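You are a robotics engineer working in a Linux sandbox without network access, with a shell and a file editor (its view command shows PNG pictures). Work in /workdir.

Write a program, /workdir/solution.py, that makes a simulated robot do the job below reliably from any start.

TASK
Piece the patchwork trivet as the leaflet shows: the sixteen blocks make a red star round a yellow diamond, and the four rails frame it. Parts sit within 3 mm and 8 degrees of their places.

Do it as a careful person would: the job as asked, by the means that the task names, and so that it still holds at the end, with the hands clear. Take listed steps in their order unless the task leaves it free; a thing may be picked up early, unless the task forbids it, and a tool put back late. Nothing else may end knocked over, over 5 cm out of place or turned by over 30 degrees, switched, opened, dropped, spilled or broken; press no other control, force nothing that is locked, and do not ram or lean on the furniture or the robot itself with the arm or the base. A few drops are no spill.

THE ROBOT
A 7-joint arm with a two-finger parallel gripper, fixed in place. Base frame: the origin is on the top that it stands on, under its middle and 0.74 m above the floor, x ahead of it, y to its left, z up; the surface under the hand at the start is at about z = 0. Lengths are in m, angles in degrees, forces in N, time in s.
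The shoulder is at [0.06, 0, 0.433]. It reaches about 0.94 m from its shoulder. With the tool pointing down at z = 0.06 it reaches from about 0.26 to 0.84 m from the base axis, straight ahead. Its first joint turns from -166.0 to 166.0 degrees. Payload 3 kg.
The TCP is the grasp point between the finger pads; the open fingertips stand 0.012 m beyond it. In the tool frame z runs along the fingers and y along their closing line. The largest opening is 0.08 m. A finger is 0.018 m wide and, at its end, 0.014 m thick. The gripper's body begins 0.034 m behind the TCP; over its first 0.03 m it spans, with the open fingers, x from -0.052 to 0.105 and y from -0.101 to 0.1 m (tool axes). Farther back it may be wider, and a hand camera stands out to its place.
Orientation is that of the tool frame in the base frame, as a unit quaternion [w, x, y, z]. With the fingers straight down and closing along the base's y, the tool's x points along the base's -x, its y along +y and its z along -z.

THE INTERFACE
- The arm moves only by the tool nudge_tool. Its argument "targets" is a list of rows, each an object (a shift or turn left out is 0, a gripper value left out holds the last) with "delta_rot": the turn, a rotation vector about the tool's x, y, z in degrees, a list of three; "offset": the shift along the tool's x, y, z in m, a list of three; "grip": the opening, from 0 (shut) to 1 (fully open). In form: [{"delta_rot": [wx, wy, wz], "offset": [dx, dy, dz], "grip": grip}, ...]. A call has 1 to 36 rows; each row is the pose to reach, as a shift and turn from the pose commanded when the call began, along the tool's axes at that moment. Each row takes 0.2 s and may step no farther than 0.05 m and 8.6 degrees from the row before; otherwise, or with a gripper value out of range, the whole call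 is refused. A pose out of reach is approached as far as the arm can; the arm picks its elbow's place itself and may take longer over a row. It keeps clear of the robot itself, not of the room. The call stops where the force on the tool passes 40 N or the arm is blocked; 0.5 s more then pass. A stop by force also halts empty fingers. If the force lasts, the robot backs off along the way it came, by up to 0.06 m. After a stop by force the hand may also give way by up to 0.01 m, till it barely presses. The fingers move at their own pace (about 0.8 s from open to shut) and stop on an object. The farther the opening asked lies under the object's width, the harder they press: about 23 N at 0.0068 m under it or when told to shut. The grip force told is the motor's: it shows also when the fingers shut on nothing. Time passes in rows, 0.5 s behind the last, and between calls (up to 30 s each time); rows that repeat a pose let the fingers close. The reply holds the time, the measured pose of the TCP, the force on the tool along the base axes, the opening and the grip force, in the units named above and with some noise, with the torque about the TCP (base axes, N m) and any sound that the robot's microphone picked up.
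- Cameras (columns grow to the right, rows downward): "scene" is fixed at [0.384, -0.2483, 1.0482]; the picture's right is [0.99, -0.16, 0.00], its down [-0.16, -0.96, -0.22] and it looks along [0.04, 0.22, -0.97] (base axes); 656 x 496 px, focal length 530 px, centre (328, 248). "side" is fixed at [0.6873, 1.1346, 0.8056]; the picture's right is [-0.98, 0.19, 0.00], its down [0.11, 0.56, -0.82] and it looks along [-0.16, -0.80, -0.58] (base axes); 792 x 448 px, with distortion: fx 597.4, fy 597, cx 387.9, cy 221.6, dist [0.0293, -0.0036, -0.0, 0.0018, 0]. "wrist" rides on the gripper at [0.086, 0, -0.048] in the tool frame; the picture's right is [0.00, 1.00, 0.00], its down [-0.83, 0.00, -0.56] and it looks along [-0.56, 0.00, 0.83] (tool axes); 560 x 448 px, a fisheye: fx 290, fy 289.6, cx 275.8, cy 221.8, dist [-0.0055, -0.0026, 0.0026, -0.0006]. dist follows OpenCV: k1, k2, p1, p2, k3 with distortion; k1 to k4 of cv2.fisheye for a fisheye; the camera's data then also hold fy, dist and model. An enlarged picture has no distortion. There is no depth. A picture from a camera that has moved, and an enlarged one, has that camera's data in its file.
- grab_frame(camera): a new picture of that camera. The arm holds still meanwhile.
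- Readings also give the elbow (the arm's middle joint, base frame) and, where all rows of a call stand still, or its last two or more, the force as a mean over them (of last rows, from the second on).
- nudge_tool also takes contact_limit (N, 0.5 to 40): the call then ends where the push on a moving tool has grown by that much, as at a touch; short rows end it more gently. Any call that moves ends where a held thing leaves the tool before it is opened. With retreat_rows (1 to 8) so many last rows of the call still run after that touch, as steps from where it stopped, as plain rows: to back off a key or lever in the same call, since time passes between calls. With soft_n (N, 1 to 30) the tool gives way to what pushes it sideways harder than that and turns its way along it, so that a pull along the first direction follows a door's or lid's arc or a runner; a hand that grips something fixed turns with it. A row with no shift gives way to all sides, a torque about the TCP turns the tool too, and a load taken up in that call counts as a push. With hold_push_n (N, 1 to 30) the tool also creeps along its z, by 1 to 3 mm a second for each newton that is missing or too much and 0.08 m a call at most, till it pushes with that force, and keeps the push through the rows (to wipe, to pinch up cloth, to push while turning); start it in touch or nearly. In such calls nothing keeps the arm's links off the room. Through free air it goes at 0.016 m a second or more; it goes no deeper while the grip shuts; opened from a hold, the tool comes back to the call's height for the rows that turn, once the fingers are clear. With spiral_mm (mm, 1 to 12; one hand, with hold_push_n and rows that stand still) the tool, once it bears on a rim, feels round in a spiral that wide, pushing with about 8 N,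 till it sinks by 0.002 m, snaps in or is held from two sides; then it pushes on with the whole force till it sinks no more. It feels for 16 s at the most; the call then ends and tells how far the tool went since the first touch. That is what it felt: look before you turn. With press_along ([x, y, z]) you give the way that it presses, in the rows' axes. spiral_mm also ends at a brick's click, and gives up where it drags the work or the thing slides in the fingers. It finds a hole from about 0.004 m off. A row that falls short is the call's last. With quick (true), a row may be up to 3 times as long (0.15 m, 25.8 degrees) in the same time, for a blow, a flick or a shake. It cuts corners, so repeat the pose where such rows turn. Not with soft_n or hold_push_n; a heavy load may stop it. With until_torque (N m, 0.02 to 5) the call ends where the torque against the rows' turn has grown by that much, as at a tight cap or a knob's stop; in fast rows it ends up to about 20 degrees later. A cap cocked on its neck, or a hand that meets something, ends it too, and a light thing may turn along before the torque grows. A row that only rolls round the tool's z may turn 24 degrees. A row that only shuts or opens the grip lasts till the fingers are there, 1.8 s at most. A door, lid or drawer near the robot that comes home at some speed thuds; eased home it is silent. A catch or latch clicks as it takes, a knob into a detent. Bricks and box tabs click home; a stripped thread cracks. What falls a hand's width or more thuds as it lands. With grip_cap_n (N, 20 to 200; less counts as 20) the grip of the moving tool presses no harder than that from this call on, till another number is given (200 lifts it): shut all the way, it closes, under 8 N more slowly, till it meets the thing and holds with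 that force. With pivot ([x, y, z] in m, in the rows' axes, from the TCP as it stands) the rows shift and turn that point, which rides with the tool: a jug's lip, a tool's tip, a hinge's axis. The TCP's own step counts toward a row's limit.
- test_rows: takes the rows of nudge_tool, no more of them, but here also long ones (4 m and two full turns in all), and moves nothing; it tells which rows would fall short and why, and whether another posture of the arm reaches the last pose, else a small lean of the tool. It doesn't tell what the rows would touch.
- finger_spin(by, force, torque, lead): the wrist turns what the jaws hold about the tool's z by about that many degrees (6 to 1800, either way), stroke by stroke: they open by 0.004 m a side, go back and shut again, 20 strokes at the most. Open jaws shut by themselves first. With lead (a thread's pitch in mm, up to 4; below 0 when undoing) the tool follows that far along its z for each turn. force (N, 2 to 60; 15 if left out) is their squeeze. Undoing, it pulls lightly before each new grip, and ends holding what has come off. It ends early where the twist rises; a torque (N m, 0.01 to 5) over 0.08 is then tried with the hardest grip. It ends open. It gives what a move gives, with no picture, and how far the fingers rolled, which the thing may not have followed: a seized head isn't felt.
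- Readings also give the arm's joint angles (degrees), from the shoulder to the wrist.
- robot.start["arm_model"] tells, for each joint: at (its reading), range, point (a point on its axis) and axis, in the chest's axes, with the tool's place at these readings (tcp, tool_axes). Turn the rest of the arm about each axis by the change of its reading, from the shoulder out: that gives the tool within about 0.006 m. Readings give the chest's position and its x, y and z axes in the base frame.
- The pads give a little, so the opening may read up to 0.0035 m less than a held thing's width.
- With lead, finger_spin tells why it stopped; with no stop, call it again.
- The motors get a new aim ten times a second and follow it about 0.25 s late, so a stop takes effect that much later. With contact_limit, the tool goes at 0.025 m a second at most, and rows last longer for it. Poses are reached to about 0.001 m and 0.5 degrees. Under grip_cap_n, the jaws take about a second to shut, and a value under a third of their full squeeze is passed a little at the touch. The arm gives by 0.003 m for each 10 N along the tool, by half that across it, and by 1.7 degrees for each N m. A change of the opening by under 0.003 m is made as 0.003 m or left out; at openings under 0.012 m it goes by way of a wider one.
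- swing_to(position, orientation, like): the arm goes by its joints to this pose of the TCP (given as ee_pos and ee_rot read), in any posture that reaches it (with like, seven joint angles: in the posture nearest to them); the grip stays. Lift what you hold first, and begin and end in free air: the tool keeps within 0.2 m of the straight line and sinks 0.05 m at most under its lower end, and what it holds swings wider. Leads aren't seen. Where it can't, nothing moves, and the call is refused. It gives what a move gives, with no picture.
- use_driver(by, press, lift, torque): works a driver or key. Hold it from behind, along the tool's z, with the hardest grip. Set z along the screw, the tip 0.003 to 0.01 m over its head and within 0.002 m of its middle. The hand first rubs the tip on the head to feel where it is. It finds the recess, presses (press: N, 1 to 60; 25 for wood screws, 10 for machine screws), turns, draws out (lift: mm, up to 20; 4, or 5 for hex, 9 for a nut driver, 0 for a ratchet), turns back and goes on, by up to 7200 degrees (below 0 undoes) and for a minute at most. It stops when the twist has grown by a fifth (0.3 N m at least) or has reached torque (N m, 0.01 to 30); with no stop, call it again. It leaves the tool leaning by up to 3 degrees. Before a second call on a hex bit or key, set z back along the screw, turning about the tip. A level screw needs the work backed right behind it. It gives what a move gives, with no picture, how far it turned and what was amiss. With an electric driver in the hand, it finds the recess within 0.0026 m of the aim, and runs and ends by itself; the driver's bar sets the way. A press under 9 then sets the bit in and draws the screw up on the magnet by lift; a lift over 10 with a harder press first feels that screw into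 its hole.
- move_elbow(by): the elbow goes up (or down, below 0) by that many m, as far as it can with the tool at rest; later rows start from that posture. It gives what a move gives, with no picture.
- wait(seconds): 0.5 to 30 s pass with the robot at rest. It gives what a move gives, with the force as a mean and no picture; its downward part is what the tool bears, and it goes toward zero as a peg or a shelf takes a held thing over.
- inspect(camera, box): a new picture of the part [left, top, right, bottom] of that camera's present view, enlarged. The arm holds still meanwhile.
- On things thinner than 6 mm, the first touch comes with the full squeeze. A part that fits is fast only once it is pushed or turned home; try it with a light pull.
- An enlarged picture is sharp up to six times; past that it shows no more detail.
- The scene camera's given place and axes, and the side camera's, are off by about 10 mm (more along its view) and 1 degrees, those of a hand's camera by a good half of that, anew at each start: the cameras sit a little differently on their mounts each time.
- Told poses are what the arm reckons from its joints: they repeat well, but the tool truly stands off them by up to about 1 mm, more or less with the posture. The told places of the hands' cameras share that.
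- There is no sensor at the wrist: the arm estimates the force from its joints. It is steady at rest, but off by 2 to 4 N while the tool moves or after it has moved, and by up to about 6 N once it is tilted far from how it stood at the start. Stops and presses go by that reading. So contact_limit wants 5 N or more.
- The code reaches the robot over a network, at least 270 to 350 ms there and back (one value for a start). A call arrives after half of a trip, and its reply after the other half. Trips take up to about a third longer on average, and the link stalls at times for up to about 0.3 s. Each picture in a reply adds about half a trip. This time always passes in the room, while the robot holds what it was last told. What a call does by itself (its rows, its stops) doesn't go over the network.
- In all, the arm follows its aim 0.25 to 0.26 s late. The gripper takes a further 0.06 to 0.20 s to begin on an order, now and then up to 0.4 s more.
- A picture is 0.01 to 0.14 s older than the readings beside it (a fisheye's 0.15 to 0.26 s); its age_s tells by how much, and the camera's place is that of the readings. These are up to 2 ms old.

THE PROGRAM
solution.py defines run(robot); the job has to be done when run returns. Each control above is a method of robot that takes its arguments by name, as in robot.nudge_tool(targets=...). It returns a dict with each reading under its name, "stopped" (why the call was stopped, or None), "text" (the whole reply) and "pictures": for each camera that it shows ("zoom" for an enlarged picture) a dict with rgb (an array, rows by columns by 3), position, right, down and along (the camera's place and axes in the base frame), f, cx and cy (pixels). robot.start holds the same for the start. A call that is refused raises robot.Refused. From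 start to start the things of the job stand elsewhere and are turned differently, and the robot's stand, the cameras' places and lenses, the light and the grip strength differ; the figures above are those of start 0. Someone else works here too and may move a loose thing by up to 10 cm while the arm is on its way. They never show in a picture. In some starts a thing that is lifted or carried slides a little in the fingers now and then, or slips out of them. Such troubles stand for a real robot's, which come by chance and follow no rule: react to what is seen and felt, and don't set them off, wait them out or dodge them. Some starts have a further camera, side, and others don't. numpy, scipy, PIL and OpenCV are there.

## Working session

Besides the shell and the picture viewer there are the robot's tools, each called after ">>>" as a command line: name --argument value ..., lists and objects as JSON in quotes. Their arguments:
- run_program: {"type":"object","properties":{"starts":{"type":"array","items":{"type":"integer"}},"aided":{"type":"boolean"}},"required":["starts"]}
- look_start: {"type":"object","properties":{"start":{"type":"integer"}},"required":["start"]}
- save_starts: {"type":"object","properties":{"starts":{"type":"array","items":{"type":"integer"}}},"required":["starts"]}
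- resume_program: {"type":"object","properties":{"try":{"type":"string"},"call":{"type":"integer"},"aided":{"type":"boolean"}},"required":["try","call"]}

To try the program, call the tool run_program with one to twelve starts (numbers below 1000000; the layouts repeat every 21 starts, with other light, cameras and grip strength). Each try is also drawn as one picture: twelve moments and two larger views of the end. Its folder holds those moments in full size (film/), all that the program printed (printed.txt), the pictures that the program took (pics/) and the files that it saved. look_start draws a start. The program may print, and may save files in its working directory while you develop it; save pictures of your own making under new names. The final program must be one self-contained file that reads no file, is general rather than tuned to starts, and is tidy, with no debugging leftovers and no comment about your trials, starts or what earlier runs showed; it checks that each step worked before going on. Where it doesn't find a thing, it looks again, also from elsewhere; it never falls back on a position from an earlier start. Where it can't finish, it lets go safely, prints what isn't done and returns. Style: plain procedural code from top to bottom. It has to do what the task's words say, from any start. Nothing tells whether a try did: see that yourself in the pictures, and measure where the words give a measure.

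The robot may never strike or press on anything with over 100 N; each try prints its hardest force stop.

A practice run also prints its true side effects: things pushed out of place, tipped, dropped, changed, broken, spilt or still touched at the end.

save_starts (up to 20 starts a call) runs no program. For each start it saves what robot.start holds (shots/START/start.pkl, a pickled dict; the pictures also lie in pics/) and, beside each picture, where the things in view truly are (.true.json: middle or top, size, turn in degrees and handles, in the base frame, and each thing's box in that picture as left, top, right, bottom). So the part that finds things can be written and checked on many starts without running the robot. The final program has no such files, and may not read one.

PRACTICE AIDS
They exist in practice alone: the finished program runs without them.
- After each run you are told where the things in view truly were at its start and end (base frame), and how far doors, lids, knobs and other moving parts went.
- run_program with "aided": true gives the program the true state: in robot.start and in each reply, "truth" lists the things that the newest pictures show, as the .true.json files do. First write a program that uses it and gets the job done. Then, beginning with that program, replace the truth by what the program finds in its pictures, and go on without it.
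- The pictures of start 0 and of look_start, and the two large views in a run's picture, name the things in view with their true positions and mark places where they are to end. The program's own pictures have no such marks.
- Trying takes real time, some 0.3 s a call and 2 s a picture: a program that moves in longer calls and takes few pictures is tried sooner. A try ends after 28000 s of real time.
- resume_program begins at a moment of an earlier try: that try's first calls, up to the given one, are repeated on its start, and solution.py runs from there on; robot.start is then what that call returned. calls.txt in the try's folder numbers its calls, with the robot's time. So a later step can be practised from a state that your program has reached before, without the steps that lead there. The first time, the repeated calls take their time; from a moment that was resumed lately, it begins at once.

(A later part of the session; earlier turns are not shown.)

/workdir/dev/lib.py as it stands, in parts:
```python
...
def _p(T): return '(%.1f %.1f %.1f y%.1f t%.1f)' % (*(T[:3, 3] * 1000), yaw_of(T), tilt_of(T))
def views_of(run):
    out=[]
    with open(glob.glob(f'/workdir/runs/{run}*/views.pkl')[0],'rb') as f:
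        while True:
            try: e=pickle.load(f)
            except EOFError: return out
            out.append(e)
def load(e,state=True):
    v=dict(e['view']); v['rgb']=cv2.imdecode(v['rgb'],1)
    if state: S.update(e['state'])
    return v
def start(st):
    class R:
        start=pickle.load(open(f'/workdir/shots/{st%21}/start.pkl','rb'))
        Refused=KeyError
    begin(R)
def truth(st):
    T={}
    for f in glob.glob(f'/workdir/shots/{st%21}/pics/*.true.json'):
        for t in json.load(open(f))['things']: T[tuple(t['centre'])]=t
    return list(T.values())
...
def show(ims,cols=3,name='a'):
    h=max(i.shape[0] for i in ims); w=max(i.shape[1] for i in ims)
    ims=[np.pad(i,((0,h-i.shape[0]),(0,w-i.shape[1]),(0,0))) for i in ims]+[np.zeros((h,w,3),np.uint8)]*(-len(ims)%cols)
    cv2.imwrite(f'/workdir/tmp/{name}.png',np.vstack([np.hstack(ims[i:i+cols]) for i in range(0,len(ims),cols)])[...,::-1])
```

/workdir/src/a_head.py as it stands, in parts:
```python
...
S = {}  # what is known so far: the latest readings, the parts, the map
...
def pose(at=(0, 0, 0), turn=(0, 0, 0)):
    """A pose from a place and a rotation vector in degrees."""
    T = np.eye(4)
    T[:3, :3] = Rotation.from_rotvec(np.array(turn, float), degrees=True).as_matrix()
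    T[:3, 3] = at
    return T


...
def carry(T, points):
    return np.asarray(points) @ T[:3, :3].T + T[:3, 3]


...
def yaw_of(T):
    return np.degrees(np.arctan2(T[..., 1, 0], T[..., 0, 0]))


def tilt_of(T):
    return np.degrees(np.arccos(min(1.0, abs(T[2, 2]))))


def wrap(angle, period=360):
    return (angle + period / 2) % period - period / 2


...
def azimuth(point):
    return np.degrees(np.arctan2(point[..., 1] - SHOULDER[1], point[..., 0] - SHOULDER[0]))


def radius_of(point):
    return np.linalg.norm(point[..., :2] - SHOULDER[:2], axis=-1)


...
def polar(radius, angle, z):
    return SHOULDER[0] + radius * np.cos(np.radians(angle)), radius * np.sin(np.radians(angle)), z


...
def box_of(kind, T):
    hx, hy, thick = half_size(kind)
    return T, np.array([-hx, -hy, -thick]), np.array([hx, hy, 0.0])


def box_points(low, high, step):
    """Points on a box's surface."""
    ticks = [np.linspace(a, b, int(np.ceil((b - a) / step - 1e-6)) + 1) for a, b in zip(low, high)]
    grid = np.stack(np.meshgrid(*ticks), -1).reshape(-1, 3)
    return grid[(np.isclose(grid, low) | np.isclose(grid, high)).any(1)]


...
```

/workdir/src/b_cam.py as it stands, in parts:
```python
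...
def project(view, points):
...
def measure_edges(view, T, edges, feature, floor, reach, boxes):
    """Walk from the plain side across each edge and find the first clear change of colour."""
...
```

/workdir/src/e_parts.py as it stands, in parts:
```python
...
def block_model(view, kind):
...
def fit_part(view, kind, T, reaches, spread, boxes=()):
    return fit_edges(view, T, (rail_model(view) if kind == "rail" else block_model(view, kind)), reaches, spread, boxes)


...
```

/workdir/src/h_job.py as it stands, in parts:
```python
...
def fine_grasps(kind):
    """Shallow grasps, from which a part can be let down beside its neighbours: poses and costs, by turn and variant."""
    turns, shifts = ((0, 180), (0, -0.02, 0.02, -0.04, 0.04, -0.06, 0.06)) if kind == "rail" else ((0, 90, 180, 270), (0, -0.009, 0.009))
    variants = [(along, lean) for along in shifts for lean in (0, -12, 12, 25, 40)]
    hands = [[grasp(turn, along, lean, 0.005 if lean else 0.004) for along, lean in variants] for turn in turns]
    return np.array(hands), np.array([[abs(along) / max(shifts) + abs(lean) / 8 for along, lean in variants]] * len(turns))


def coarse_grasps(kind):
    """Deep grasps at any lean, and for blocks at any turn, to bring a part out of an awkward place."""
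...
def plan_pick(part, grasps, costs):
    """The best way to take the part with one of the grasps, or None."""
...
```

View /workdir/runs/015_start0/film.png

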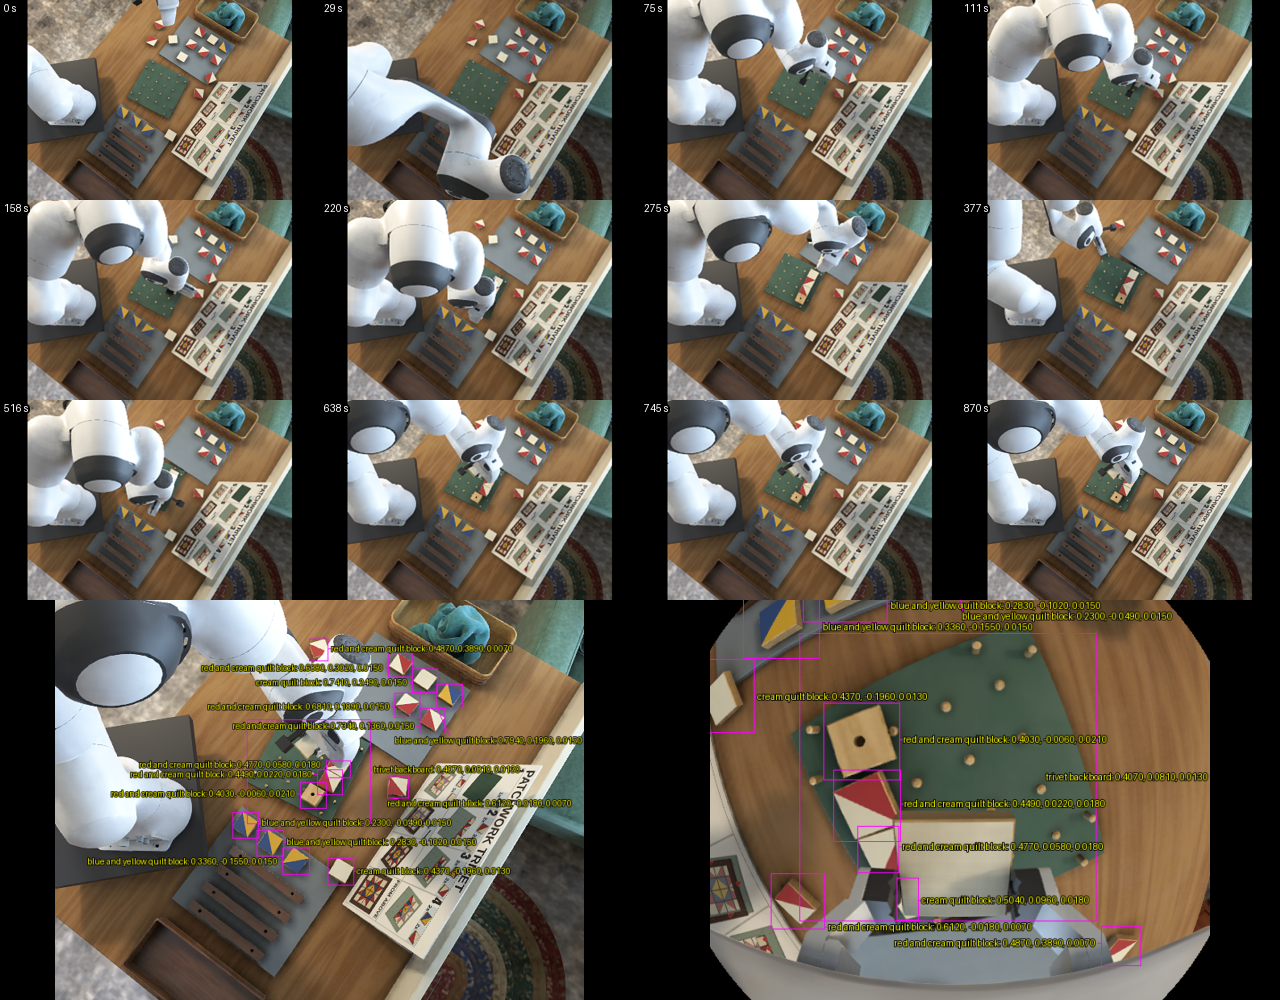

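```bash
cd /workdir; grep -v "board_is_there -> (True\|search_near ->" runs/015_start0/out.txt | cut -c1-170 | awk -F'|' '$2+0>305 && $2+0<640' | head -90
```

```text
 271|  311 STOPPED stopped in row 2: the held thing left the tool; the commanded pose is now the measured one (354.8 304.2 41.5 y-137.9 t0.2) [-0.5, -1.1, 1.4]
 273|  314 search_near ('cream', array([355. , 304.6,  16.8]))
 275|  316 pick -> (False, 0.0575, '(355.7 305.2 189.2 y-120.1 t19.8)', None)
 275|  316 pick ('cream', '(350.4 311.1 21.9 y42.0 t2.1)')
 278|  320 look_at_part -> (True, 'v50', '(351.9 312.2 16.2 y41.9 t0.8)', np.float64(0.00021))
 283|  328 pick -> (True, 0.0439, '(351.2 311.6 79.1 y-48.2 t0.3)', '(-0.3 -0.4 7.7 r[-0.8 -0.6 89.6])')
 288|  333 check_held -> (np.True_, 'v51', '(1.0 -0.4 8.3 r[ 0.1  0.  89.7])')
 295|  338 check_held -> (np.True_, 'v52', '(-0.4 -0.4 7.4 r[ 0.9  1.3 89.4])')
 301|  343 check_held -> (np.True_, 'v53', '(-0.7 -0.4 7.0 r[ 2.   2.3 89.3])')
 308|  349 check_held -> (np.True_, 'v54', '(-1.0 -0.4 6.8 r[ 2.9  2.9 89.4])')
 318|  356 check_held -> (np.True_, 'v55', '(-1.1 -0.4 6.5 r[ 3.9  3.8 89.5])')
 325|  361 check_held -> (np.True_, 'v56', '(-1.2 -0.5 6.5 r[ 3.9  3.8 89.6])')
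 335|  369 check_held -> (np.True_, 'v57', '(-1.2 -0.5 6.5 r[ 4.1  3.8 89.7])')
 335|  369 lower_onto_seat -> (False, '(422.3 -18.3 68.2 y-36.0 t4.8)', '(-1.2 -1.1 36.1 y0.1 t0.3)')
 335|  369 set_aside (422.3 -18.3 68.2 y-36.0 t4.8)
 344|  379 set_aside -> (357.9 305.0 14.1 y102.4 t0.0)
 344|  379 pick ('cream', '(357.9 305.0 14.1 y102.4 t0.0)')
 345|  379 look_at_part -> (True, 'v58', '(359.2 305.3 16.3 y12.8 t1.2)', np.float64(0.0002))
 350|  387 pick -> (True, 0.0439, '(358.9 305.1 79.5 y12.7 t0.4)', '(-0.2 0.3 7.7 r[-0.4 -1.  -0.1])')
 355|  392 check_held -> (np.True_, 'v59', '(1.0 0.3 8.2 r[-0.2  0.4  0.1])')
 362|  397 check_held -> (np.True_, 'v60', '(-1.3 0.3 6.6 r[-0.6  2.9 -0.4])')
 370|  403 check_held -> (np.True_, 'v61', '(-1.9 0.3 6.2 r[0.  3.6 0.1])')
 378|  408 check_held -> (np.True_, 'v62', '(-1.8 0.3 6.1 r[0.2 4.8 0.2])')
 378|  408 lower_onto_seat -> (False, '(423.9 -16.3 67.4 y-36.3 t3.6)', '(0.5 -0.7 35.7 y-89.7 t1.2)')
 378|  408 set_aside (423.9 -16.3 67.4 y-36.3 t3.6)
 387|  418 set_aside -> (358.0 305.5 14.2 y12.1 t0.0)
 388|  418 pick ('cream', '(358.0 305.5 14.2 y12.1 t0.0)')
 389|  418 look_at_part -> (True, 'v63', '(359.4 305.5 16.3 y12.4 t1.2)', np.float64(0.00019))
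 394|  426 pick -> (True, 0.0439, '(358.8 305.4 79.7 y12.1 t0.4)', '(0.3 -0.3 7.7 r[-0.2 -1.4 -0.2])')
 398|  430 check_held -> (np.True_, 'v64', '(1.2 -0.3 8.2 r[-0.1 -0.6 -0.1])')
 404|  434 check_held -> (np.True_, 'v65', '(-0.4 -0.3 7.0 r[-0.3  1.2 -0.2])')
 410|  438 check_held -> (np.True_, 'v66', '(-1.7 -0.3 6.1 r[-1.2  2.3 -0.8])')
 422|  446 check_held -> (np.True_, 'v67', '(-1.7 -0.3 6.0 r[-1.5  2.8 -1.1])')
 430|  452 check_held -> (np.True_, 'v68', '(-1.8 -0.3 6.0 r[-1.6  3.  -1.1])')
 436|  456 check_held -> (np.True_, 'v69', '(-1.8 -0.3 6.0 r[-1.6  3.  -1.1])')
 443|  461 check_held -> (np.True_, 'v70', '(-1.8 -0.3 6.0 r[-1.6  3.  -1.1])')
 444|  461 lower_onto_seat -> (False, '(422.0 -18.5 66.8 y-35.0 t3.6)', '(-1.7 -0.4 35.2 y-89.7 t0.3)')
 444|  461 set_aside (422.0 -18.5 66.8 y-35.0 t3.6)
 453|  471 set_aside -> (358.1 304.8 13.3 y12.4 t0.0)
 453|  471 pick ('cream', '(358.1 304.8 13.3 y12.4 t0.0)')
 454|  471 look_at_part -> (True, 'v71', '(359.8 305.2 16.5 y13.5 t1.1)', np.float64(0.00019))
 459|  480 pick -> (True, 0.0439, '(359.9 305.3 80.2 y13.6 t0.3)', '(0.3 -0.9 7.9 r[-0.  -1.  -0.1])')
 463|  482 check_held -> (np.True_, 'v72', '(1.5 -0.9 8.6 r[ 0.  -0.6 -0. ])')
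 473|  489 check_held -> (np.True_, 'v73', '(-1.4 -0.9 6.9 r[ 0.2 -1.8  0.1])')
 483|  495 check_held -> (np.True_, 'v74', '(-1.4 -0.9 6.9 r[ 0.2 -1.6  0.1])')
 492|  502 check_held -> (np.True_, 'v75', '(-1.4 -0.9 6.9 r[ 0.2 -1.2  0. ])')
 500|  508 check_held -> (np.True_, 'v76', '(-1.5 -0.9 6.8 r[ 0.2 -1.1 -0. ])')
 509|  514 check_held -> (np.True_, 'v77', '(-1.5 -0.9 6.8 r[ 0.3 -1.1 -0.1])')
 516|  519 check_held -> (np.True_, 'v78', '(-1.5 -0.9 6.8 r[ 0.3 -1.  -0.1])')
 516|  519 lower_onto_seat -> (False, '(422.2 -17.8 67.8 y-36.3 t1.3)', '(-0.5 -0.1 35.5 y-90.0 t0.4)')
 516|  519 set_aside (422.2 -17.8 67.8 y-36.3 t1.3)
 525|  529 set_aside -> (356.8 304.6 13.6 y12.4 t0.0)
 525|  529 pick ('cream', '(356.8 304.6 13.6 y12.4 t0.0)')
 527|  529 look_at_part -> (True, 'v79', '(358.8 304.5 16.5 y12.6 t1.0)', np.float64(0.00019))
 532|  537 pick -> (True, 0.0439, '(358.9 303.8 79.4 y12.5 t0.2)', '(0.1 -0.0 8.3 r[-0.1 -1.1  0.1])')
 536|  540 check_held -> (np.True_, 'v80', '(1.1 -0.0 8.8 r[-0.1 -0.5  0.1])')
 542|  544 check_held -> (np.True_, 'v81', '(-0.6 -0.0 7.8 r[-0.4 -0.7 -0.1])')
 552|  551 check_held -> (np.True_, 'v82', '(-1.8 -0.1 6.9 r[-0.5  1.3 -0.2])')
 559|  556 check_held -> (np.True_, 'v83', '(-1.8 -0.1 6.9 r[-0.6  1.3 -0.3])')
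 565|  560 check_held -> (np.True_, 'v84', '(-1.8 -0.1 6.9 r[-0.6  1.4 -0.2])')
 575|  568 check_held -> (np.True_, 'v85', '(-1.8 -0.1 6.9 r[-0.6  1.4 -0.3])')
 582|  573 check_held -> (np.True_, 'v86', '(-1.8 -0.1 6.8 r[-0.5  1.5 -0.3])')
 582|  573 lower_onto_seat -> (False, '(422.3 -18.0 67.4 y-36.0 t1.5)', '(-1.4 -0.3 35.0 y-89.9 t0.1)')
 582|  573 set_aside (422.3 -18.0 67.4 y-36.0 t1.5)
 590|  583 set_aside -> (356.6 305.6 13.7 y12.2 t0.0)
 590|  583 pick ('cream', '(356.6 305.6 13.7 y12.2 t0.0)')
 591|  583 look_at_part -> (True, 'v87', '(358.4 305.9 16.3 y12.9 t1.0)', np.float64(0.00019))
 596|  591 pick -> (True, 0.0439, '(358.4 305.7 79.3 y12.9 t0.3)', '(0.4 0.9 8.2 r[-0.3 -0.8  0.1])')
 600|  595 check_held -> (np.True_, 'v88', '(1.3 0.9 8.6 r[-0.3  0.  -0. ])')
 610|  603 check_held -> (np.True_, 'v89', '(2.6 0.9 9.7 r[ -0.6 -23.7  -0.3])')
 614|  605 check_held -> (np.True_, 'v90', '(2.7 0.9 12.9 r[ -0.5 -29.8  -0.2])')
 623|  614 check_held -> (np.True_, 'v91', '(4.5 0.9 17.0 r[ -1.4 -41.3  -0.6])')
 623|  614 board_is_there -> (False, 'v91', '(407.1 81.0 11.5 y-126.4 t0.0)')
 623|  614 find_board_again 
 633|  621 find_board_again -> (406.9 79.9 11.5 y-127.0 t0.0)
 633|  621 lower_onto_seat -> (False, '(415.7 85.6 150.0 y-150.1 t19.9)', '(70.0 70.1 110.1 y156.9 t61.3)')
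 633|  621 set_aside (415.7 85.6 150.0 y-150.1 t19.9)
 633|  621 set_aside raised RuntimeError('the part could not be set down')
 633|  621 recover (415.7 85.6 150.0 y-150.1 t19.9)
 635|  623 set_aside (415.8 85.9 150.2 y-150.1 t19.9)
 635|  623 set_aside raised RuntimeError('the part could not be set down')
 635|  623 fill ('=========', 4, 'red')
 635|  623 set_aside (415.8 85.9 150.2 y-150.1 t19.9)
 636|  623 set_aside raised RuntimeError('the part could not be set down')
 636|  623 recover (415.8 85.9 150.2 y-150.1 t19.9)
 638|  626 set_aside (415.8 85.9 150.2 y-150.1 t19.9)
 638|  626 set_aside raised RuntimeError('the part could not be set down')
 638|  626 recover (415.8 85.9 150.2 y-150.1 t19.9)
 640|  627 set_aside (415.8 85.9 150.2 y-150.1 t19.9)
 640|  627 set_aside raised RuntimeError('the part could not be set down')
```

```bash
cd /workdir; grep -n "STOPPED\|=====" runs/015_start7/out.txt | cut -c1-230 | head -50
```

```text
3:  67|   66 fill ('=========', 0, 'cream')
40: 176|  192 fill ('=========', 1, 'red')
49: 199|  218 fill ('=========', 2, 'red')
58: 226|  249 fill ('=========', 3, 'cream')
117: 358|  393 fill ('=========', 4, 'red')
126: 382|  422 fill ('=========', 5, 'blue')
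133: 405|  451 STOPPED stopped in row 5: the force on the tool passed its limit at 40 N (the readings are from after the stop); the commanded pose is now the measured one (421.8 -23.8 37.8 y-38.2 t0.2) [0.9, 0.1, 0.6]
136: 406|  452 fill ('=========', 6, 'blue')
151: 461|  518 fill ('=========', 7, 'red')
160: 493|  550 fill ('=========', 8, 'red')
167: 517|  578 STOPPED stopped in row 5: the force on the tool passed its limit at 40 N (the readings are from after the stop); the commanded pose is now the measured one (416.4 40.4 37.8 y-39.2 t0.4) [0.4, 0.1, 1.8]
170: 517|  580 fill ('=========', 9, 'blue')
189: 601|  665 fill ('=========', 10, 'blue')
273:1084| 1142 fill ('=========', 11, 'red')
282:1120| 1183 fill ('=========', 12, 'cream')
286:1133| 1200 STOPPED the held thing left the tool; the commanded pose is now the measured one (689.4 196.1 85.6 y-142.2 t0.4) [-1.5, -1.3, 0.3]
311:1198| 1262 STOPPED stopped in row 2: the force on the tool passed its limit at 46 N (the readings are from after the stop); the commanded pose is now the measured one (416.1 247.5 26.9 y-165.8 t0.5) [-0.2, -0.4, 0.9]
317:1210| 1277 STOPPED stopped in row 2: the force on the tool passed its limit at 46 N (the readings are from after the stop); the commanded pose is now the measured one (417.4 232.6 27.0 y-162.1 t0.4) [-0.4, 1.8, 0.8]
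323:1221| 1290 STOPPED stopped in row 1: the force on the tool passed its limit at 100 N (the readings are from after the stop); the commanded pose is now the measured one (416.0 218.7 27.1 y-148.1 t0.5) [-0.4, 0.2, 0.9]
329:1231| 1303 STOPPED stopped in row 1: the force on the tool passed its limit at 42 N (the readings are from after the stop); the commanded pose is now the measured one (420.5 200.4 26.9 y-133.3 t0.4) [0.9, 0.5, 1.2]
344:1264| 1343 STOPPED the held thing left the tool; the commanded pose is now the measured one (422.2 205.1 76.0 y-69.7 t0.4) [-0.6, 0.8, -0.1]
353:1277| 1361 STOPPED stopped in row 2: the force on the tool passed its limit at 47 N (the readings are from after the stop); the commanded pose is now the measured one (423.8 207.9 27.1 y-66.1 t0.5) [-1.0, 0.5, 0.9]
359:1289| 1376 STOPPED stopped in row 2: the force on the tool passed its limit at 43 N (the readings are from after the stop); the commanded pose is now the measured one (436.6 217.2 27.4 y-158.1 t0.2) [0.3, 0.9, 1.7]
378:1340| 1430 STOPPED stopped in row 5: the held thing left the tool; the commanded pose is now the measured one (421.8 248.5 78.7 y-76.8 t0.1) [0.0, 0.3, -1.0]
382:1345| 1436 fill ('=========', 13, 'red')
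391:1368| 1463 fill ('=========', 14, 'red')
400:1396| 1494 fill ('=========', 15, 'cream')
403:1407| 1509 STOPPED stopped in row 2: the held thing left the tool; the commanded pose is now the measured one (431.8 255.0 40.3 y9.8 t0.3) [-1.2, 0.4, -1.4]
414:1430| 1538 STOPPED stopped in row 2: the held thing left the tool; the commanded pose is now the measured one (410.6 246.7 40.6 y-172.1 t0.4) [0.0, -0.3, 0.8]
420:1441| 1554 STOPPED stopped in row 2: the held thing left the tool; the commanded pose is now the measured one (415.3 236.3 37.7 y-81.6 t0.1) [-0.7, 0.1, -0.1]
427:1458| 1574 STOPPED the held thing left the tool; the commanded pose is now the measured one (366.1 67.7 74.1 y-33.4 t2.7) [-0.2, -1.0, -0.3]
436:1472| 1591 STOPPED stopped in row 1: the force on the tool passed its limit at 40 N (the readings are from after the stop); the commanded pose is now the measured one (379.4 82.2 42.4 y-108.4 t12.8) [-2.0, 1.0, 1.2]
463:1569| 1681 fill ('=========', 3, 'cream')
490:1662| 1764 STOPPED stopped in row 5: the held thing left the tool; the commanded pose is now the measured one (418.9 269.0 81.5 y-164.7 t11.9) [-1.6, -0.5, 0.3]
528:1783| 1884 STOPPED stopped in row 1: the force on the tool passed its limit at 46 N (the readings are from after the stop); the commanded pose is now the measured one (420.0 270.3 29.7 y-163.9 t25.1) [0.0, -0.9, 0.8]
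534:1793| 1896 STOPPED stopped in row 1: the force on the tool passed its limit at 41 N (the readings are from after the stop); the commanded pose is now the measured one (425.6 255.8 29.5 y-154.7 t24.8) [-1.2, 0.7, 1.9]
558:1881| 1969 fill ('=========', 10, 'blue')
586:1891| 1983 fill ('=========', 12, 'cream')
616:1905| 2001 fill ('=========', 3, 'cream')
669:2103| 2177 STOPPED stopped in row 2: the held thing left the tool; the commanded pose is now the measured one (419.7 268.9 43.7 y-138.5 t11.6) [-1.7, -0.8, -1.9]
695:2170| 2241 fill ('=========', 10, 'blue')
731:2193| 2260 fill ('=========', 12, 'cream')
```

```bash
cd /workdir; f=runs/015_start7/out.txt; (sed -n '3,39p;58,135p' $f) | grep -v "board_is_there -> (True\|search_near ->" | sed 's/np.float64//; s/np.True_/T/' | cut -c1-150
```

```text
  67|   66 fill ('=========', 0, 'cream')
  68|   66 pick ('cream', '(339.1 -222.0 20.9 y47.5 t0.0)')
  74|   76 look_at_part -> (True, 'v20', '(337.7 -221.0 24.0 y48.6 t0.7)', (0.00018))
  79|   84 pick -> (True, 0.0437, '(337.6 -220.2 86.6 y138.7 t0.1)', '(0.2 -0.5 8.0 r[  0.9  -0.3 -90.1])')
  82|   86 check_held -> (T, 'v21', '(7.7 -0.6 13.3 r[ 19.3 -18.8 -88.6])')
  82|   86 lower_onto_seat -> (False, '(514.1 -50.6 69.7 y-132.7 t1.0)', '(-0.1 6.6 30.7 y-0.1 t23.3)')
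  82|   86 set_aside (514.1 -50.6 69.7 y-132.7 t1.0)
  93|  100 set_aside -> (391.5 244.0 14.3 y-89.1 t0.0)
  93|  100 pick ('cream', '(461.0 162.8 20.6 y42.5 t0.0)')
  96|  102 look_at_part -> (True, 'v22', '(461.9 161.8 24.3 y44.4 t0.7)', (0.00019))
 102|  110 pick -> (True, 0.0437, '(462.1 161.2 87.3 y-45.6 t0.5)', '(0.8 0.0 8.6 r[-0.1 -0.5 89.9])')
 106|  113 check_held -> (T, 'v23', '(2.3 0.0 13.9 r[-10.2 -11.1  89.7])')
 106|  113 lower_onto_seat -> (False, '(514.2 -50.7 70.4 y-132.3 t0.6)', '(0.6 0.4 31.0 y-179.6 t13.0)')
 106|  113 set_aside (514.2 -50.7 70.4 y-132.3 t0.6)
 116|  125 set_aside -> (266.3 -406.4 13.6 y-158.6 t0.0)
 117|  125 pick ('cream', '(535.8 142.9 20.9 y48.0 t0.0)')
 122|  132 look_at_part -> (True, 'v24', '(533.5 143.5 25.3 y47.7 t0.7)', (0.00019))
 127|  139 pick -> (True, 0.0437, '(533.7 143.0 88.9 y137.4 t0.3)', '(-0.1 -0.3 8.2 r[  0.2  -0.4 -90.2])')
 132|  143 check_held -> (T, 'v25', '(1.5 -0.3 9.3 r[  0.3  -0.  -90. ])')
 140|  150 check_held -> (T, 'v26', '(1.0 -0.3 9.1 r[  0.6  -0.2 -90. ])')
 148|  157 check_held -> (T, 'v27', '(-4.2 -0.3 12.3 r[ -1.    1.5 -90. ])')
 148|  157 lower_onto_seat -> (False, '(514.0 -49.7 70.6 y-132.5 t0.7)', '(0.8 -6.2 32.7 y-0.1 t2.3)')
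 148|  157 set_aside (514.0 -49.7 70.6 y-132.5 t0.7)
 158|  169 set_aside -> (390.9 320.4 13.1 y-172.6 t0.0)
 158|  169 pick ('cream', '(382.7 237.7 18.5 y91.8 t0.8)')
 160|  171 look_at_part -> (True, 'v28', '(376.8 241.1 17.1 y91.0 t1.0)', (0.00022))
 165|  179 pick -> (True, 0.0437, '(375.9 241.3 79.7 y-88.9 t0.6)', '(0.2 0.3 8.3 r[   1.8   -0.2 -179.5])')
 168|  181 check_held -> (T, 'v29', '(-0.7 0.3 8.0 r[ -11.1   -0.  -179.1])')
 171|  185 lower_onto_seat -> (True, '(514.3 -51.2 39.1 y-133.0 t7.4)', '(-0.2 -0.3 5.5 y-89.9 t0.4)')
 175|  190 touch_down -> 25.5
 176|  192 let_go -> True
 226|  249 fill ('=========', 3, 'cream')
 226|  249 pick ('cream', '(391.0 313.6 17.2 y7.5 t0.2)')
 230|  255 look_at_part -> (True, 'v34', '(392.4 318.6 16.2 y7.5 t1.0)', (0.00019))
 235|  262 pick -> (True, 0.0437, '(392.3 318.6 78.8 y7.6 t0.3)', '(0.5 -0.2 8.2 r[-0.2 -1.2  0.4])')
 242|  268 check_held -> (T, 'v35', '(-0.6 -0.2 10.8 r[ -0.3 -26.6   0.4])')
 252|  278 check_held -> (T, 'v36', '(-0.4 -0.2 11.0 r[ -0.4 -26.6   0.4])')
 252|  278 board_is_there -> (False, 'v36', '(417.6 -54.9 11.6 y-132.9 t0.0)')
 252|  278 find_board_again 
 265|  289 find_board_again -> (416.2 -55.5 11.6 y-132.4 t0.0)
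 273|  298 check_held -> (T, 'v39', '(-0.4 -0.2 11.0 r[ -0.4 -25.7   0.3])')
 279|  304 lower_onto_seat -> (True, '(416.4 -149.7 41.6 y137.5 t25.9)', '(-0.3 0.2 6.4 y89.9 t0.3)')
 283|  310 touch_down -> 30.4
 284|  311 let_go -> (False, 'v39')
 285|  313 find_board_again 
 292|  323 find_board_again -> (416.2 -55.8 11.6 y-132.6 t0.0)
 292|  323 search_near ('cream', array([ 420.4, -153.3,   25.6]))
 294|  325 make_room inf
 296|  325 slide_board [-9.5 30.7  0. ]
 301|  335 touch_down -> 11.6
 314|  343 find_board_again 
 319|  347 find_board_again -> (411.2 -31.2 11.6 y-128.3 t0.0)
 319|  347 make_room -> (411.2 -31.2 11.6 y-128.3 t0.0)
 319|  347 fetch raised RuntimeError('the hand has no room at the seat')
 319|  347 recover (416.1 -39.6 149.7 y119.9 t20.1)
 319|  349 make_room inf
 321|  349 slide_board [-26.5   4.6   0. ]
 326|  358 touch_down -> 11.7
 338|  366 find_board_again 
 342|  370 find_board_again -> (390.1 -27.1 11.6 y-128.5 t0.0)
 342|  370 make_room -> (390.1 -27.1 11.6 y-128.5 t0.0)
 342|  370 pick ('cream', '(424.3 -159.2 37.3 y51.0 t8.8)')
 346|  374 look_at_part -> (False, 'v47', '(424.3 -159.2 37.3 y51.0 t8.8)', (0.00066))
 346|  374 search_near ('cream', array([ 424.3, -159.2,   37.3]))
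 352|  382 pick -> (False, 0.057, '(420.2 -157.2 208.5 y149.9 t19.8)', None)
 352|  382 fetch raised RuntimeError('the hand has no room at the seat')
 352|  382 recover (420.2 -157.2 208.5 y149.9 t19.8)
 353|  383 fetch raised RuntimeError('the hand has no room at the seat')
 353|  383 recover (420.4 -157.1 208.4 y149.9 t19.8)
 353|  385 fetch raised RuntimeError('the hand has no room at the seat')
 353|  385 recover (420.4 -157.1 208.4 y149.9 t19.8)
 354|  386 fetch raised RuntimeError('the hand has no room at the seat')
 354|  386 recover (420.4 -157.1 208.4 y149.9 t19.8)
 355|  387 fetch raised RuntimeError('the hand has no room at the seat')
 355|  387 recover (420.4 -157.1 208.4 y149.9 t19.8)
 355|  389 fetch raised RuntimeError('the hand has no room at the seat')
 355|  389 recover (420.4 -157.1 208.4 y149.9 t19.8)
 356|  390 fetch raised RuntimeError('the hand has no room at the seat')
 356|  390 recover (420.4 -157.1 208.4 y149.9 t19.8)
 357|  391 fetch raised RuntimeError('the hand has no room at the seat')
 357|  391 recover (420.4 -157.1 208.4 y149.9 t19.8)
 358|  393 fetch raised RuntimeError('the hand has no room at the seat')
 358|  393 fill ('=========', 4, 'red')
 358|  393 pick ('red', '(598.2 104.2 23.8 y127.0 t0.3)')
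 361|  396 look_at_part -> (True, 'v51', '(598.9 105.5 23.6 y127.0 t0.2)', (0.0003))
 366|  403 pick -> (True, 0.0437, '(598.4 105.1 86.4 y-143.0 t0.2)', '(0.1 -0.3 8.0 r[ -0.    0.2 -89.9])')
 371|  408 check_held -> (T, 'v52', '(1.3 0.1 8.9 r[ -0.2   0.2 -90. ])')
 376|  414 lower_onto_seat -> (True, '(449.8 13.6 38.9 y-38.4 t0.5)', '(0.4 -0.4 4.5 y0.1 t0.2)')
 380|  420 touch_down -> 25.3
 382|  422 let_go -> True
 382|  422 fill ('=========', 5, 'blue')
 382|  422 pick ('blue', '(282.2 -171.7 23.9 y-131.7 t2.4)')
 386|  426 look_at_part -> (True, 'v53', '(282.6 -171.6 21.7 y-131.2 t0.7)', (0.00087))
 392|  434 pick -> (True, 0.0437, '(329.9 -208.8 68.0 y-131.2 t0.2)', '(0.4 -0.4 7.9 r[-0.9  0.4 -0. ])')
 396|  439 check_held -> (T, 'v54', '(0.6 -0.6 7.7 r[-0.3  0.4  0.1])')
 401|  445 lower_onto_seat -> (True, '(421.8 -23.3 38.2 y-38.2 t0.2)', '(-0.3 -0.0 4.9 y0.3 t0.3)')
 405|  451 STOPPED stopped in row 5: the force on the tool passed its limit at 40 N (the readings are from after the stop); the commanded pose is now 
 405|  451 touch_down -> 25.8
 406|  452 let_go -> True
```

```bash
cd /workdir; f=runs/015_start7/out.txt; (sed -n '136,150p;170,222p;318,324p' $f) | grep -v "board_is_there -> (True\|search_near ->" | sed 's/np.float64//; s/np.True_/T/' | cut -c1-150; grep -n -B3 -A1 " 1290\.\| 1289\." runs/015_start7/calls.txt | head
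```

```text
 406|  452 fill ('=========', 6, 'blue')
 406|  452 pick ('blue', '(772.7 145.5 20.8 y-18.7 t0.0)')
 412|  461 look_at_part -> (False, 'v55', '(772.7 145.5 20.8 y-18.7 t0.0)', 0.01)
 412|  461 search_near ('blue', array([772.7, 145.5,  20.8]))
 419|  469 pick -> (False, 0.0575, '(769.1 143.2 208.8 y-150.1 t20.1)', None)
 420|  469 pick ('blue', '(226.1 -122.9 21.6 y142.4 t0.0)')
 433|  487 look_at_part -> (True, 'v59', '(226.3 -122.3 22.2 y141.5 t0.8)', (0.00025))
 439|  495 pick -> (True, 0.0437, '(225.7 -122.0 85.3 y-38.9 t0.3)', '(-0.0 -0.2 8.2 r[  0.5  -1.2 179.8])')
 441|  497 swing raised Refused('it found no way there; nothing moved')
 451|  507 check_held -> (T, 'v60', '(0.6 0.1 8.0 r[ -0.5  -0.9 179.6])')
 454|  510 lower_onto_seat -> (True, '(393.1 -59.5 38.2 y51.9 t0.7)', '(-0.1 0.1 4.6 y-0.1 t0.1)')
 459|  517 touch_down -> 25.8
 461|  518 let_go -> True
 517|  580 fill ('=========', 9, 'blue')
 518|  580 pick ('blue', '(175.1 -44.5 23.4 y-138.2 t0.4)')
 525|  588 look_at_part -> (True, 'v65', '(173.6 -42.6 22.0 y-138.1 t1.2)', (0.00026))
 525|  588 pick -> (False, 0.0737, '(234.1 -67.0 66.2 y161.8 t50.0)', None)
 526|  588 fetch raised RuntimeError('no such part can be reached')
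 526|  588 recover (234.1 -67.0 66.2 y161.8 t50.0)
 528|  591 search_everywhere blue
 528|  591 find_board_again 
 533|  595 find_board_again -> (390.1 -27.1 11.6 y-128.5 t0.0)
 569|  625 search_everywhere -> ra(110 -312 24) ra(144 -274 23) cr(267 -410 13) ra(177 -236 23) ra(233 -212 23) cr(710 209 20) cr(408 -131 28) re(526 
 569|  625 pick ('blue', '(773.1 145.3 19.9 y-17.1 t0.0)')
 580|  640 look_at_part -> (True, 'v82', '(770.1 143.8 23.6 y-16.7 t0.4)', (0.00024))
 586|  648 pick -> (True, 0.0437, '(769.6 143.4 86.2 y-106.5 t0.1)', '(-0.3 -0.3 7.4 r[ 0.2 -0.3 89.8])')
 592|  654 check_held -> (T, 'v83', '(-0.4 -0.3 7.9 r[ 0.3 -0.2 89.6])')
 595|  657 lower_onto_seat -> (True, '(386.7 4.5 38.2 y-37.9 t0.3)', '(-0.3 -0.4 4.7 y0.1 t0.0)')
 600|  663 touch_down -> 25.5
 601|  665 let_go -> True
 601|  665 fill ('=========', 10, 'blue')
 602|  665 fetch raised RuntimeError('no such part can be reached')
 602|  665 recover (386.7 4.7 87.2 y-37.9 t0.3)
 603|  667 search_everywhere blue
 603|  667 find_board_again 
 609|  674 find_board_again -> (389.9 -27.1 11.6 y-128.4 t0.0)
 641|  702 search_everywhere -> ra(110 -313 23) ra(143 -274 23) ra(177 -236 22) cr(267 -410 13) ra(232 -212 22) cr(710 209 21) re(526 307 20) cr(409 -
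 641|  702 fetch raised RuntimeError('no such part can be reached')
 641|  702 recover (184.5 -453.0 359.5 y-164.6 t24.9)
 645|  709 search_everywhere blue
 645|  709 find_board_again 
 651|  717 find_board_again -> (390.2 -26.7 11.6 y-128.4 t0.0)
 684|  747 search_everywhere -> ra(109 -311 23) ra(143 -273 22) ra(177 -235 22) cr(267 -409 13) ra(233 -211 22) cr(709 209 22) re(526 308 20) cr(409 -
 685|  747 fetch raised RuntimeError('no such part can be reached')
 685|  747 recover (327.3 386.7 360.3 y-34.9 t24.9)
 688|  754 search_everywhere blue
 688|  754 find_board_again 
 691|  758 posture differs [ -4.  -0.  -0. 156.  -2.  44.  -2.] [ 15.  -0. -19. 156.  -2.  44.  -2.]
 694|  760 find_board_again -> (389.9 -27.2 11.6 y-128.5 t0.0)
 730|  790 search_everywhere -> ra(110 -312 23) ra(143 -274 23) ra(177 -236 22) cr(267 -410 13) ra(233 -212 22) cr(709 209 21) re(526 308 19) cr(408 -
 730|  790 fetch raised RuntimeError('no such part can be reached')
 730|  790 recover (184.3 -452.7 360.0 y-164.7 t24.9)
 735|  798 search_everywhere blue
 735|  798 find_board_again 
 742|  805 find_board_again -> (390.1 -26.8 11.6 y-128.2 t0.0)
 779|  834 search_everywhere -> ra(109 -312 22) ra(143 -273 22) ra(177 -235 22) ra(233 -211 22) cr(267 -409 12) cr(709 209 21) cr(409 -130 28) re(526 
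 780|  834 fetch raised RuntimeError('no such part can be reached')
 780|  834 recover (327.3 387.2 360.0 y-35.1 t25.1)
 783|  842 search_everywhere blue
 783|  842 find_board_again 
1213| 1280 search_near ('cream', array([416.9, 232.1,  17.6]))
1215| 1282 pick -> (False, 0.057, '(417.8 232.3 189.1 y-149.9 t19.7)', None)
1215| 1282 pick ('cream', '(415.4 219.1 23.6 y31.8 t1.4)')
1218| 1285 look_at_part -> (True, 'v274', '(415.3 218.7 17.8 y31.9 t1.2)', (0.00021))
1221| 1290 STOPPED stopped in row 1: the force on the tool passed its limit at 100 N (the readings are from after the stop); the commanded pose is now
1223| 1293 search_near ('cream', array([415.3, 218.7,  17.8]))
915-915 1285.7 s test_rows
916-916 1287.1 s nudge_tool
917-917 1288.7 s nudge_tool
918:918 1290.0 s nudge_tool
919-919 1291.5 s nudge_tool
```

View /workdir/runs/015_start7/film.png

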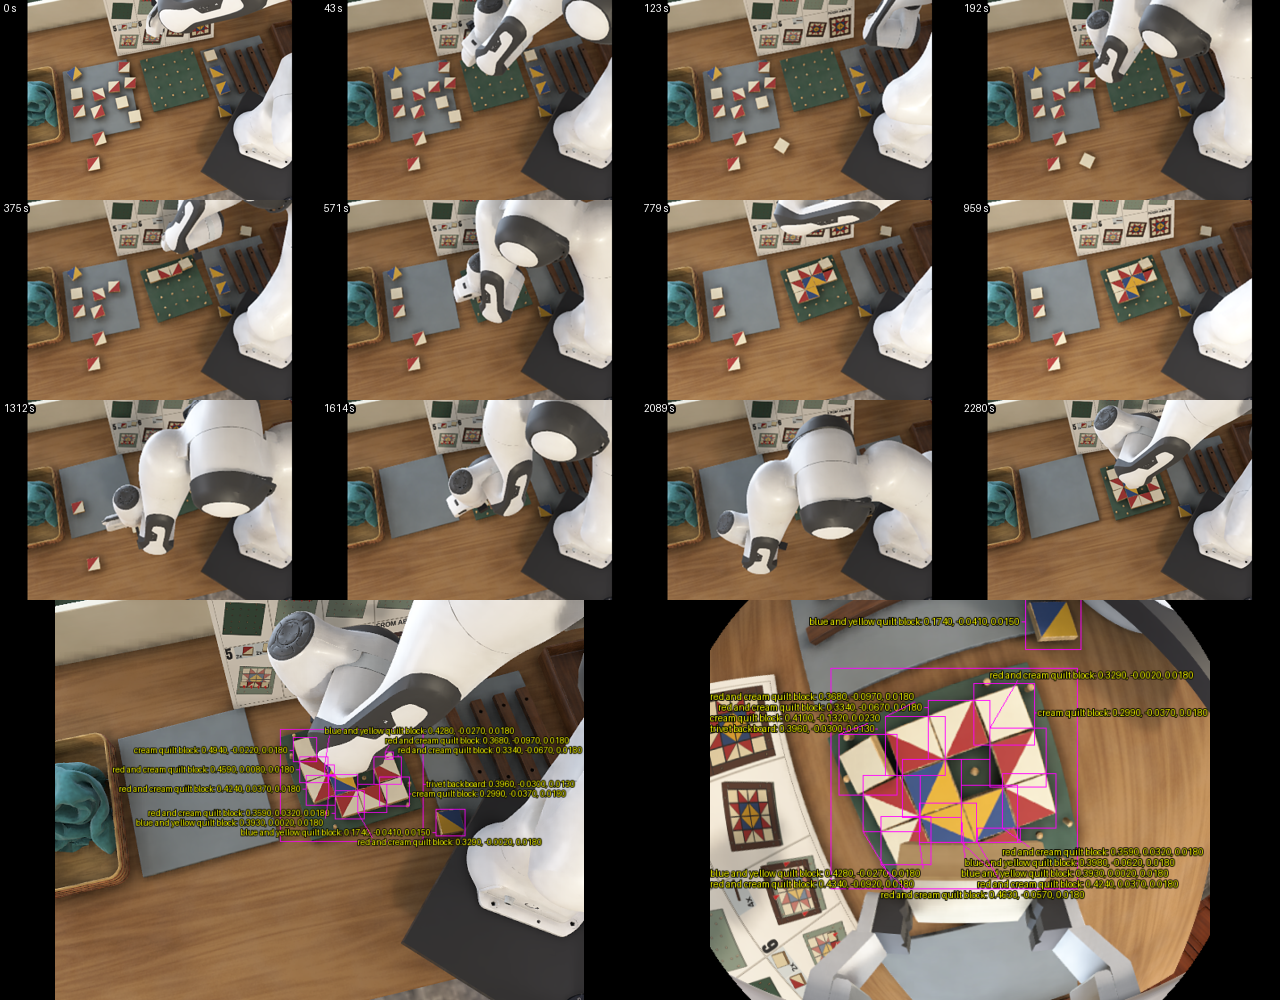

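```bash
cd /workdir; cat > dev/t23.py <<'EOF'
exec(open('dev/lib.py').read())
start(7); V=views_of('015_start7'); ims=[]
def crop(v,T,kind,size=330):
    im=cv2.resize(v['rgb'],None,fx=2,fy=2,interpolation=cv2.INTER_CUBIC)
    e,f,fl=block_model(v,kind)(T)[0]
    seen,found,goal,n=measure_edges(v,T,e,f,fl,.0015,[])
    for g in goal[seen&found]: cv2.circle(im,(int((g[0]*2+.5)*8),int((g[1]*2+.5)*8)),8,(0,0,255),-1,cv2.LINE_AA,3)
    uv=project(v,carry(T,box_points(*box_of(kind,T)[1:],.05)))*2; a=np.maximum(uv.min(0)-12,0).astype(int); b=(uv.max(0)+12).astype(int)
    c=im[a[1]:b[1],a[0]:b[0]]; k=min(620/c.shape[1],450/c.shape[0]); print(v['rgb'].shape,v['focal'],c.shape)
    return cv2.resize(c,None,fx=k,fy=k)
for n,kind,T in ((24,'cream',pose((.5335,.1435,.0253),(0,0,47.7))),(274,'cream',pose((.4153,.2187,.0178),(0,0,31.9))),(25,'cream',None),(52,'red',None)):
    v=load(V[n])
    T=v['hand']@S['held']['at'] if T is None else T
    T,share,_=fit_part(v,kind,T,(.003,.002,.001),(.003,.003,.003,2,2,2))
    ims.append(crop(v,T,kind))
show(ims,2)
EOF
python dev/t23.py
```

```text
(560, 560, 3) [415.4 415.4] (305, 356, 3)
(560, 560, 3) [417.2 417.2] (290, 332, 3)
(560, 560, 3) [130.6 130.6] (139, 185, 3)
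(560, 560, 3) [130.6 130.6] (139, 186, 3)
```

View /workdir/tmp/a.png

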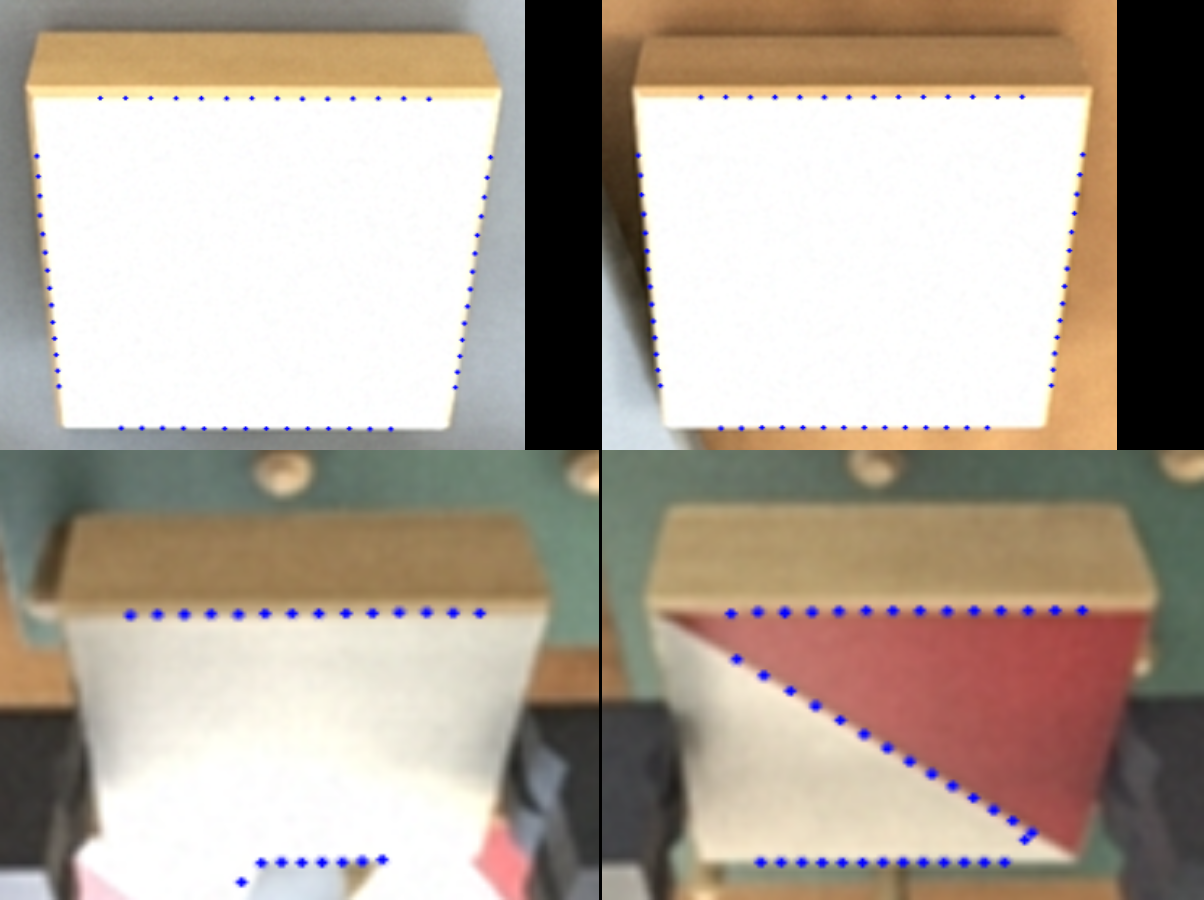

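```bash
cd /workdir; cat > dev/t24.py <<'EOF'
exec(open('dev/lib.py').read())
_td=tall_distance
def tall_distance(p): return np.full(p.shape[:-1],1.0)
def setup(st):
    start(st); S['calibrated']=True; T=truth(st)
    b=[t for t in T if 'board' in t['name']][0]
    S['board']=pose((*b['centre'][:2],.011),(0,0,b['yaw'] if 'yaw' in b else b['turn']))
    S['parts']=[{'kind':t['name'].split()[0],'at':pose(np.add(t['centre'],(0,0,.007)),(0,0,t['yaw'] if 'yaw' in t else t['turn']))} for t in T if 'block' in t['name']]
if __name__=='__main__':
  print(truth(0)[0].keys())
  for st in range(21):
    setup(st)
    S['parts']=[p for p in S['parts'] if not .25<radius_of(p['at'][:3,3])<.74]
    for p in list(S['parts']):
        g,c=fine_grasps(p['kind']); plan=plan_pick(p,g.reshape(-1,4,4),c.ravel())
        if plan and plan['cost']<3: continue
        g,c=coarse_grasps(p['kind']); out=[]; at=p['at']
        for d in (0,.003,.006,.01):
            p['at']=pose(np.array(polar(-d if radius_of(at[:3,3])<.4 else d,azimuth(at[:3,3]),0))-(.06,0,0))@at
            q=plan_pick(p,g,c); out.append('%.1f/l%.0f/t%.0f'%(q['cost'],tilt_of(q['way'][-1]),wrap(yaw_of(q['way'][-1])-yaw_of(at),90)) if q else '--')
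        p['at']=at
        print(st,_p(at),'r%.3f'%radius_of(at[:3,3]),'fine',plan and round(plan['cost'],1),out)
EOF
python dev/t24.py 2>&1 | tail -40
```

```text
dict_keys(['name', 'centre', 'size', 'yaw', 'tilt', 'foot_top_z', 'box'])
0 (230.0 -49.0 22.0 y-43.0 t0.0) r0.177 fine 6.1 ['2.7/l30/t-45', '2.7/l30/t-45', '2.8/l30/t-45', '3.0/l30/t-45']
1 (220.0 -60.0 22.0 y-40.0 t0.0) r0.171 fine 6.4 ['3.0/l30/t0', '3.1/l30/t0', '3.1/l30/t0', '3.4/l40/t-45']
2 (181.0 -77.0 22.0 y-42.0 t0.0) r0.143 fine None ['4.5/l40/t-45', '4.3/l40/t-45', '4.0/l40/t-45', '3.9/l40/t-45']
3 (207.0 -83.0 22.0 y-115.0 t0.0) r0.169 fine 5.7 ['2.5/l30/t0', '2.5/l30/t0', '2.9/l30/t0', '3.3/l40/t45']
4 (752.0 390.0 22.0 y43.0 t0.0) r0.794 fine None ['1.6/l12/t-45', '1.6/l12/t-45', '1.6/l12/t-45', '1.6/l12/t-45']
4 (872.0 225.0 22.0 y-131.0 t0.0) r0.843 fine 6.9 ['2.9/l30/t-45', '2.9/l30/t-45', '2.9/l30/t-45', '--']
5 (199.0 5.0 22.0 y0.0 t0.0) r0.139 fine 5.7 ['3.9/l12/t0', '4.1/l12/t0', '--', '--']
6 (224.0 -57.0 22.0 y-41.0 t0.0) r0.174 fine 6.4 ['3.0/l30/t-45', '3.1/l30/t-45', '3.1/l30/t-45', '3.2/l30/t-45']
7 (174.0 -41.0 22.0 y42.0 t0.0) r0.121 fine None ['3.4/l50/t-45', '3.4/l50/t-45', '3.4/l50/t-45', '3.9/l50/t-45']
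8 (854.0 247.0 22.0 y-55.0 t0.0) r0.832 fine 5.0 ['2.4/l40/t0', '2.5/l30/t0', '2.9/l40/t0', '3.0/l50/t0']
9 (230.0 -49.0 22.0 y-43.0 t0.0) r0.177 fine 6.1 ['2.8/l30/t-45', '2.7/l30/t-45', '2.8/l30/t-45', '3.1/l30/t-45']
10 (210.0 -58.0 22.0 y-40.0 t0.0) r0.161 fine 6.8 ['3.0/l30/t0', '3.3/l40/t-45', '3.3/l40/t-45', '3.5/l40/t-45']
11 (867.0 222.0 22.0 y50.0 t0.0) r0.837 fine 6.9 ['3.0/l30/t45', '2.7/l30/t45', '3.9/l30/t45', '3.6/l30/t45']
12 (230.0 -29.0 22.0 y-152.0 t0.0) r0.172 fine 3.2 ['1.9/l40/t0', '1.9/l40/t0', '2.0/l40/t0', '2.0/l40/t0']
13 (242.0 -11.0 22.0 y-41.0 t0.0) r0.182 fine 3.5 ['2.2/l30/t0', '2.2/l30/t0', '2.5/l30/t0', '2.6/l30/t-45']
14 (197.0 -67.0 22.0 y61.0 t0.0) r0.153 fine 6.4 ['4.5/l40/t15', '4.6/l40/t15', '4.6/l40/t15', '4.5/l40/t45']
15 (234.0 -33.0 22.0 y-46.0 t0.0) r0.177 fine 5.8 ['2.3/l40/t0', '2.5/l40/t0', '2.7/l30/t-45', '3.0/l30/t-45']
18 (213.0 -54.0 22.0 y-41.0 t0.0) r0.162 fine 7.7 ['3.1/l40/t-45', '3.2/l40/t-45', '3.3/l40/t-45', '3.4/l40/t-45']
19 (189.0 -110.0 22.0 y-35.0 t0.0) r0.170 fine 6.4 ['4.3/l40/t-45', '3.8/l40/t-45', '3.8/l40/t-45', '3.8/l40/t-45']
20 (170.0 125.0 22.0 y2.0 t0.0) r0.167 fine 7.1 ['--', '--', '--', '--']
```

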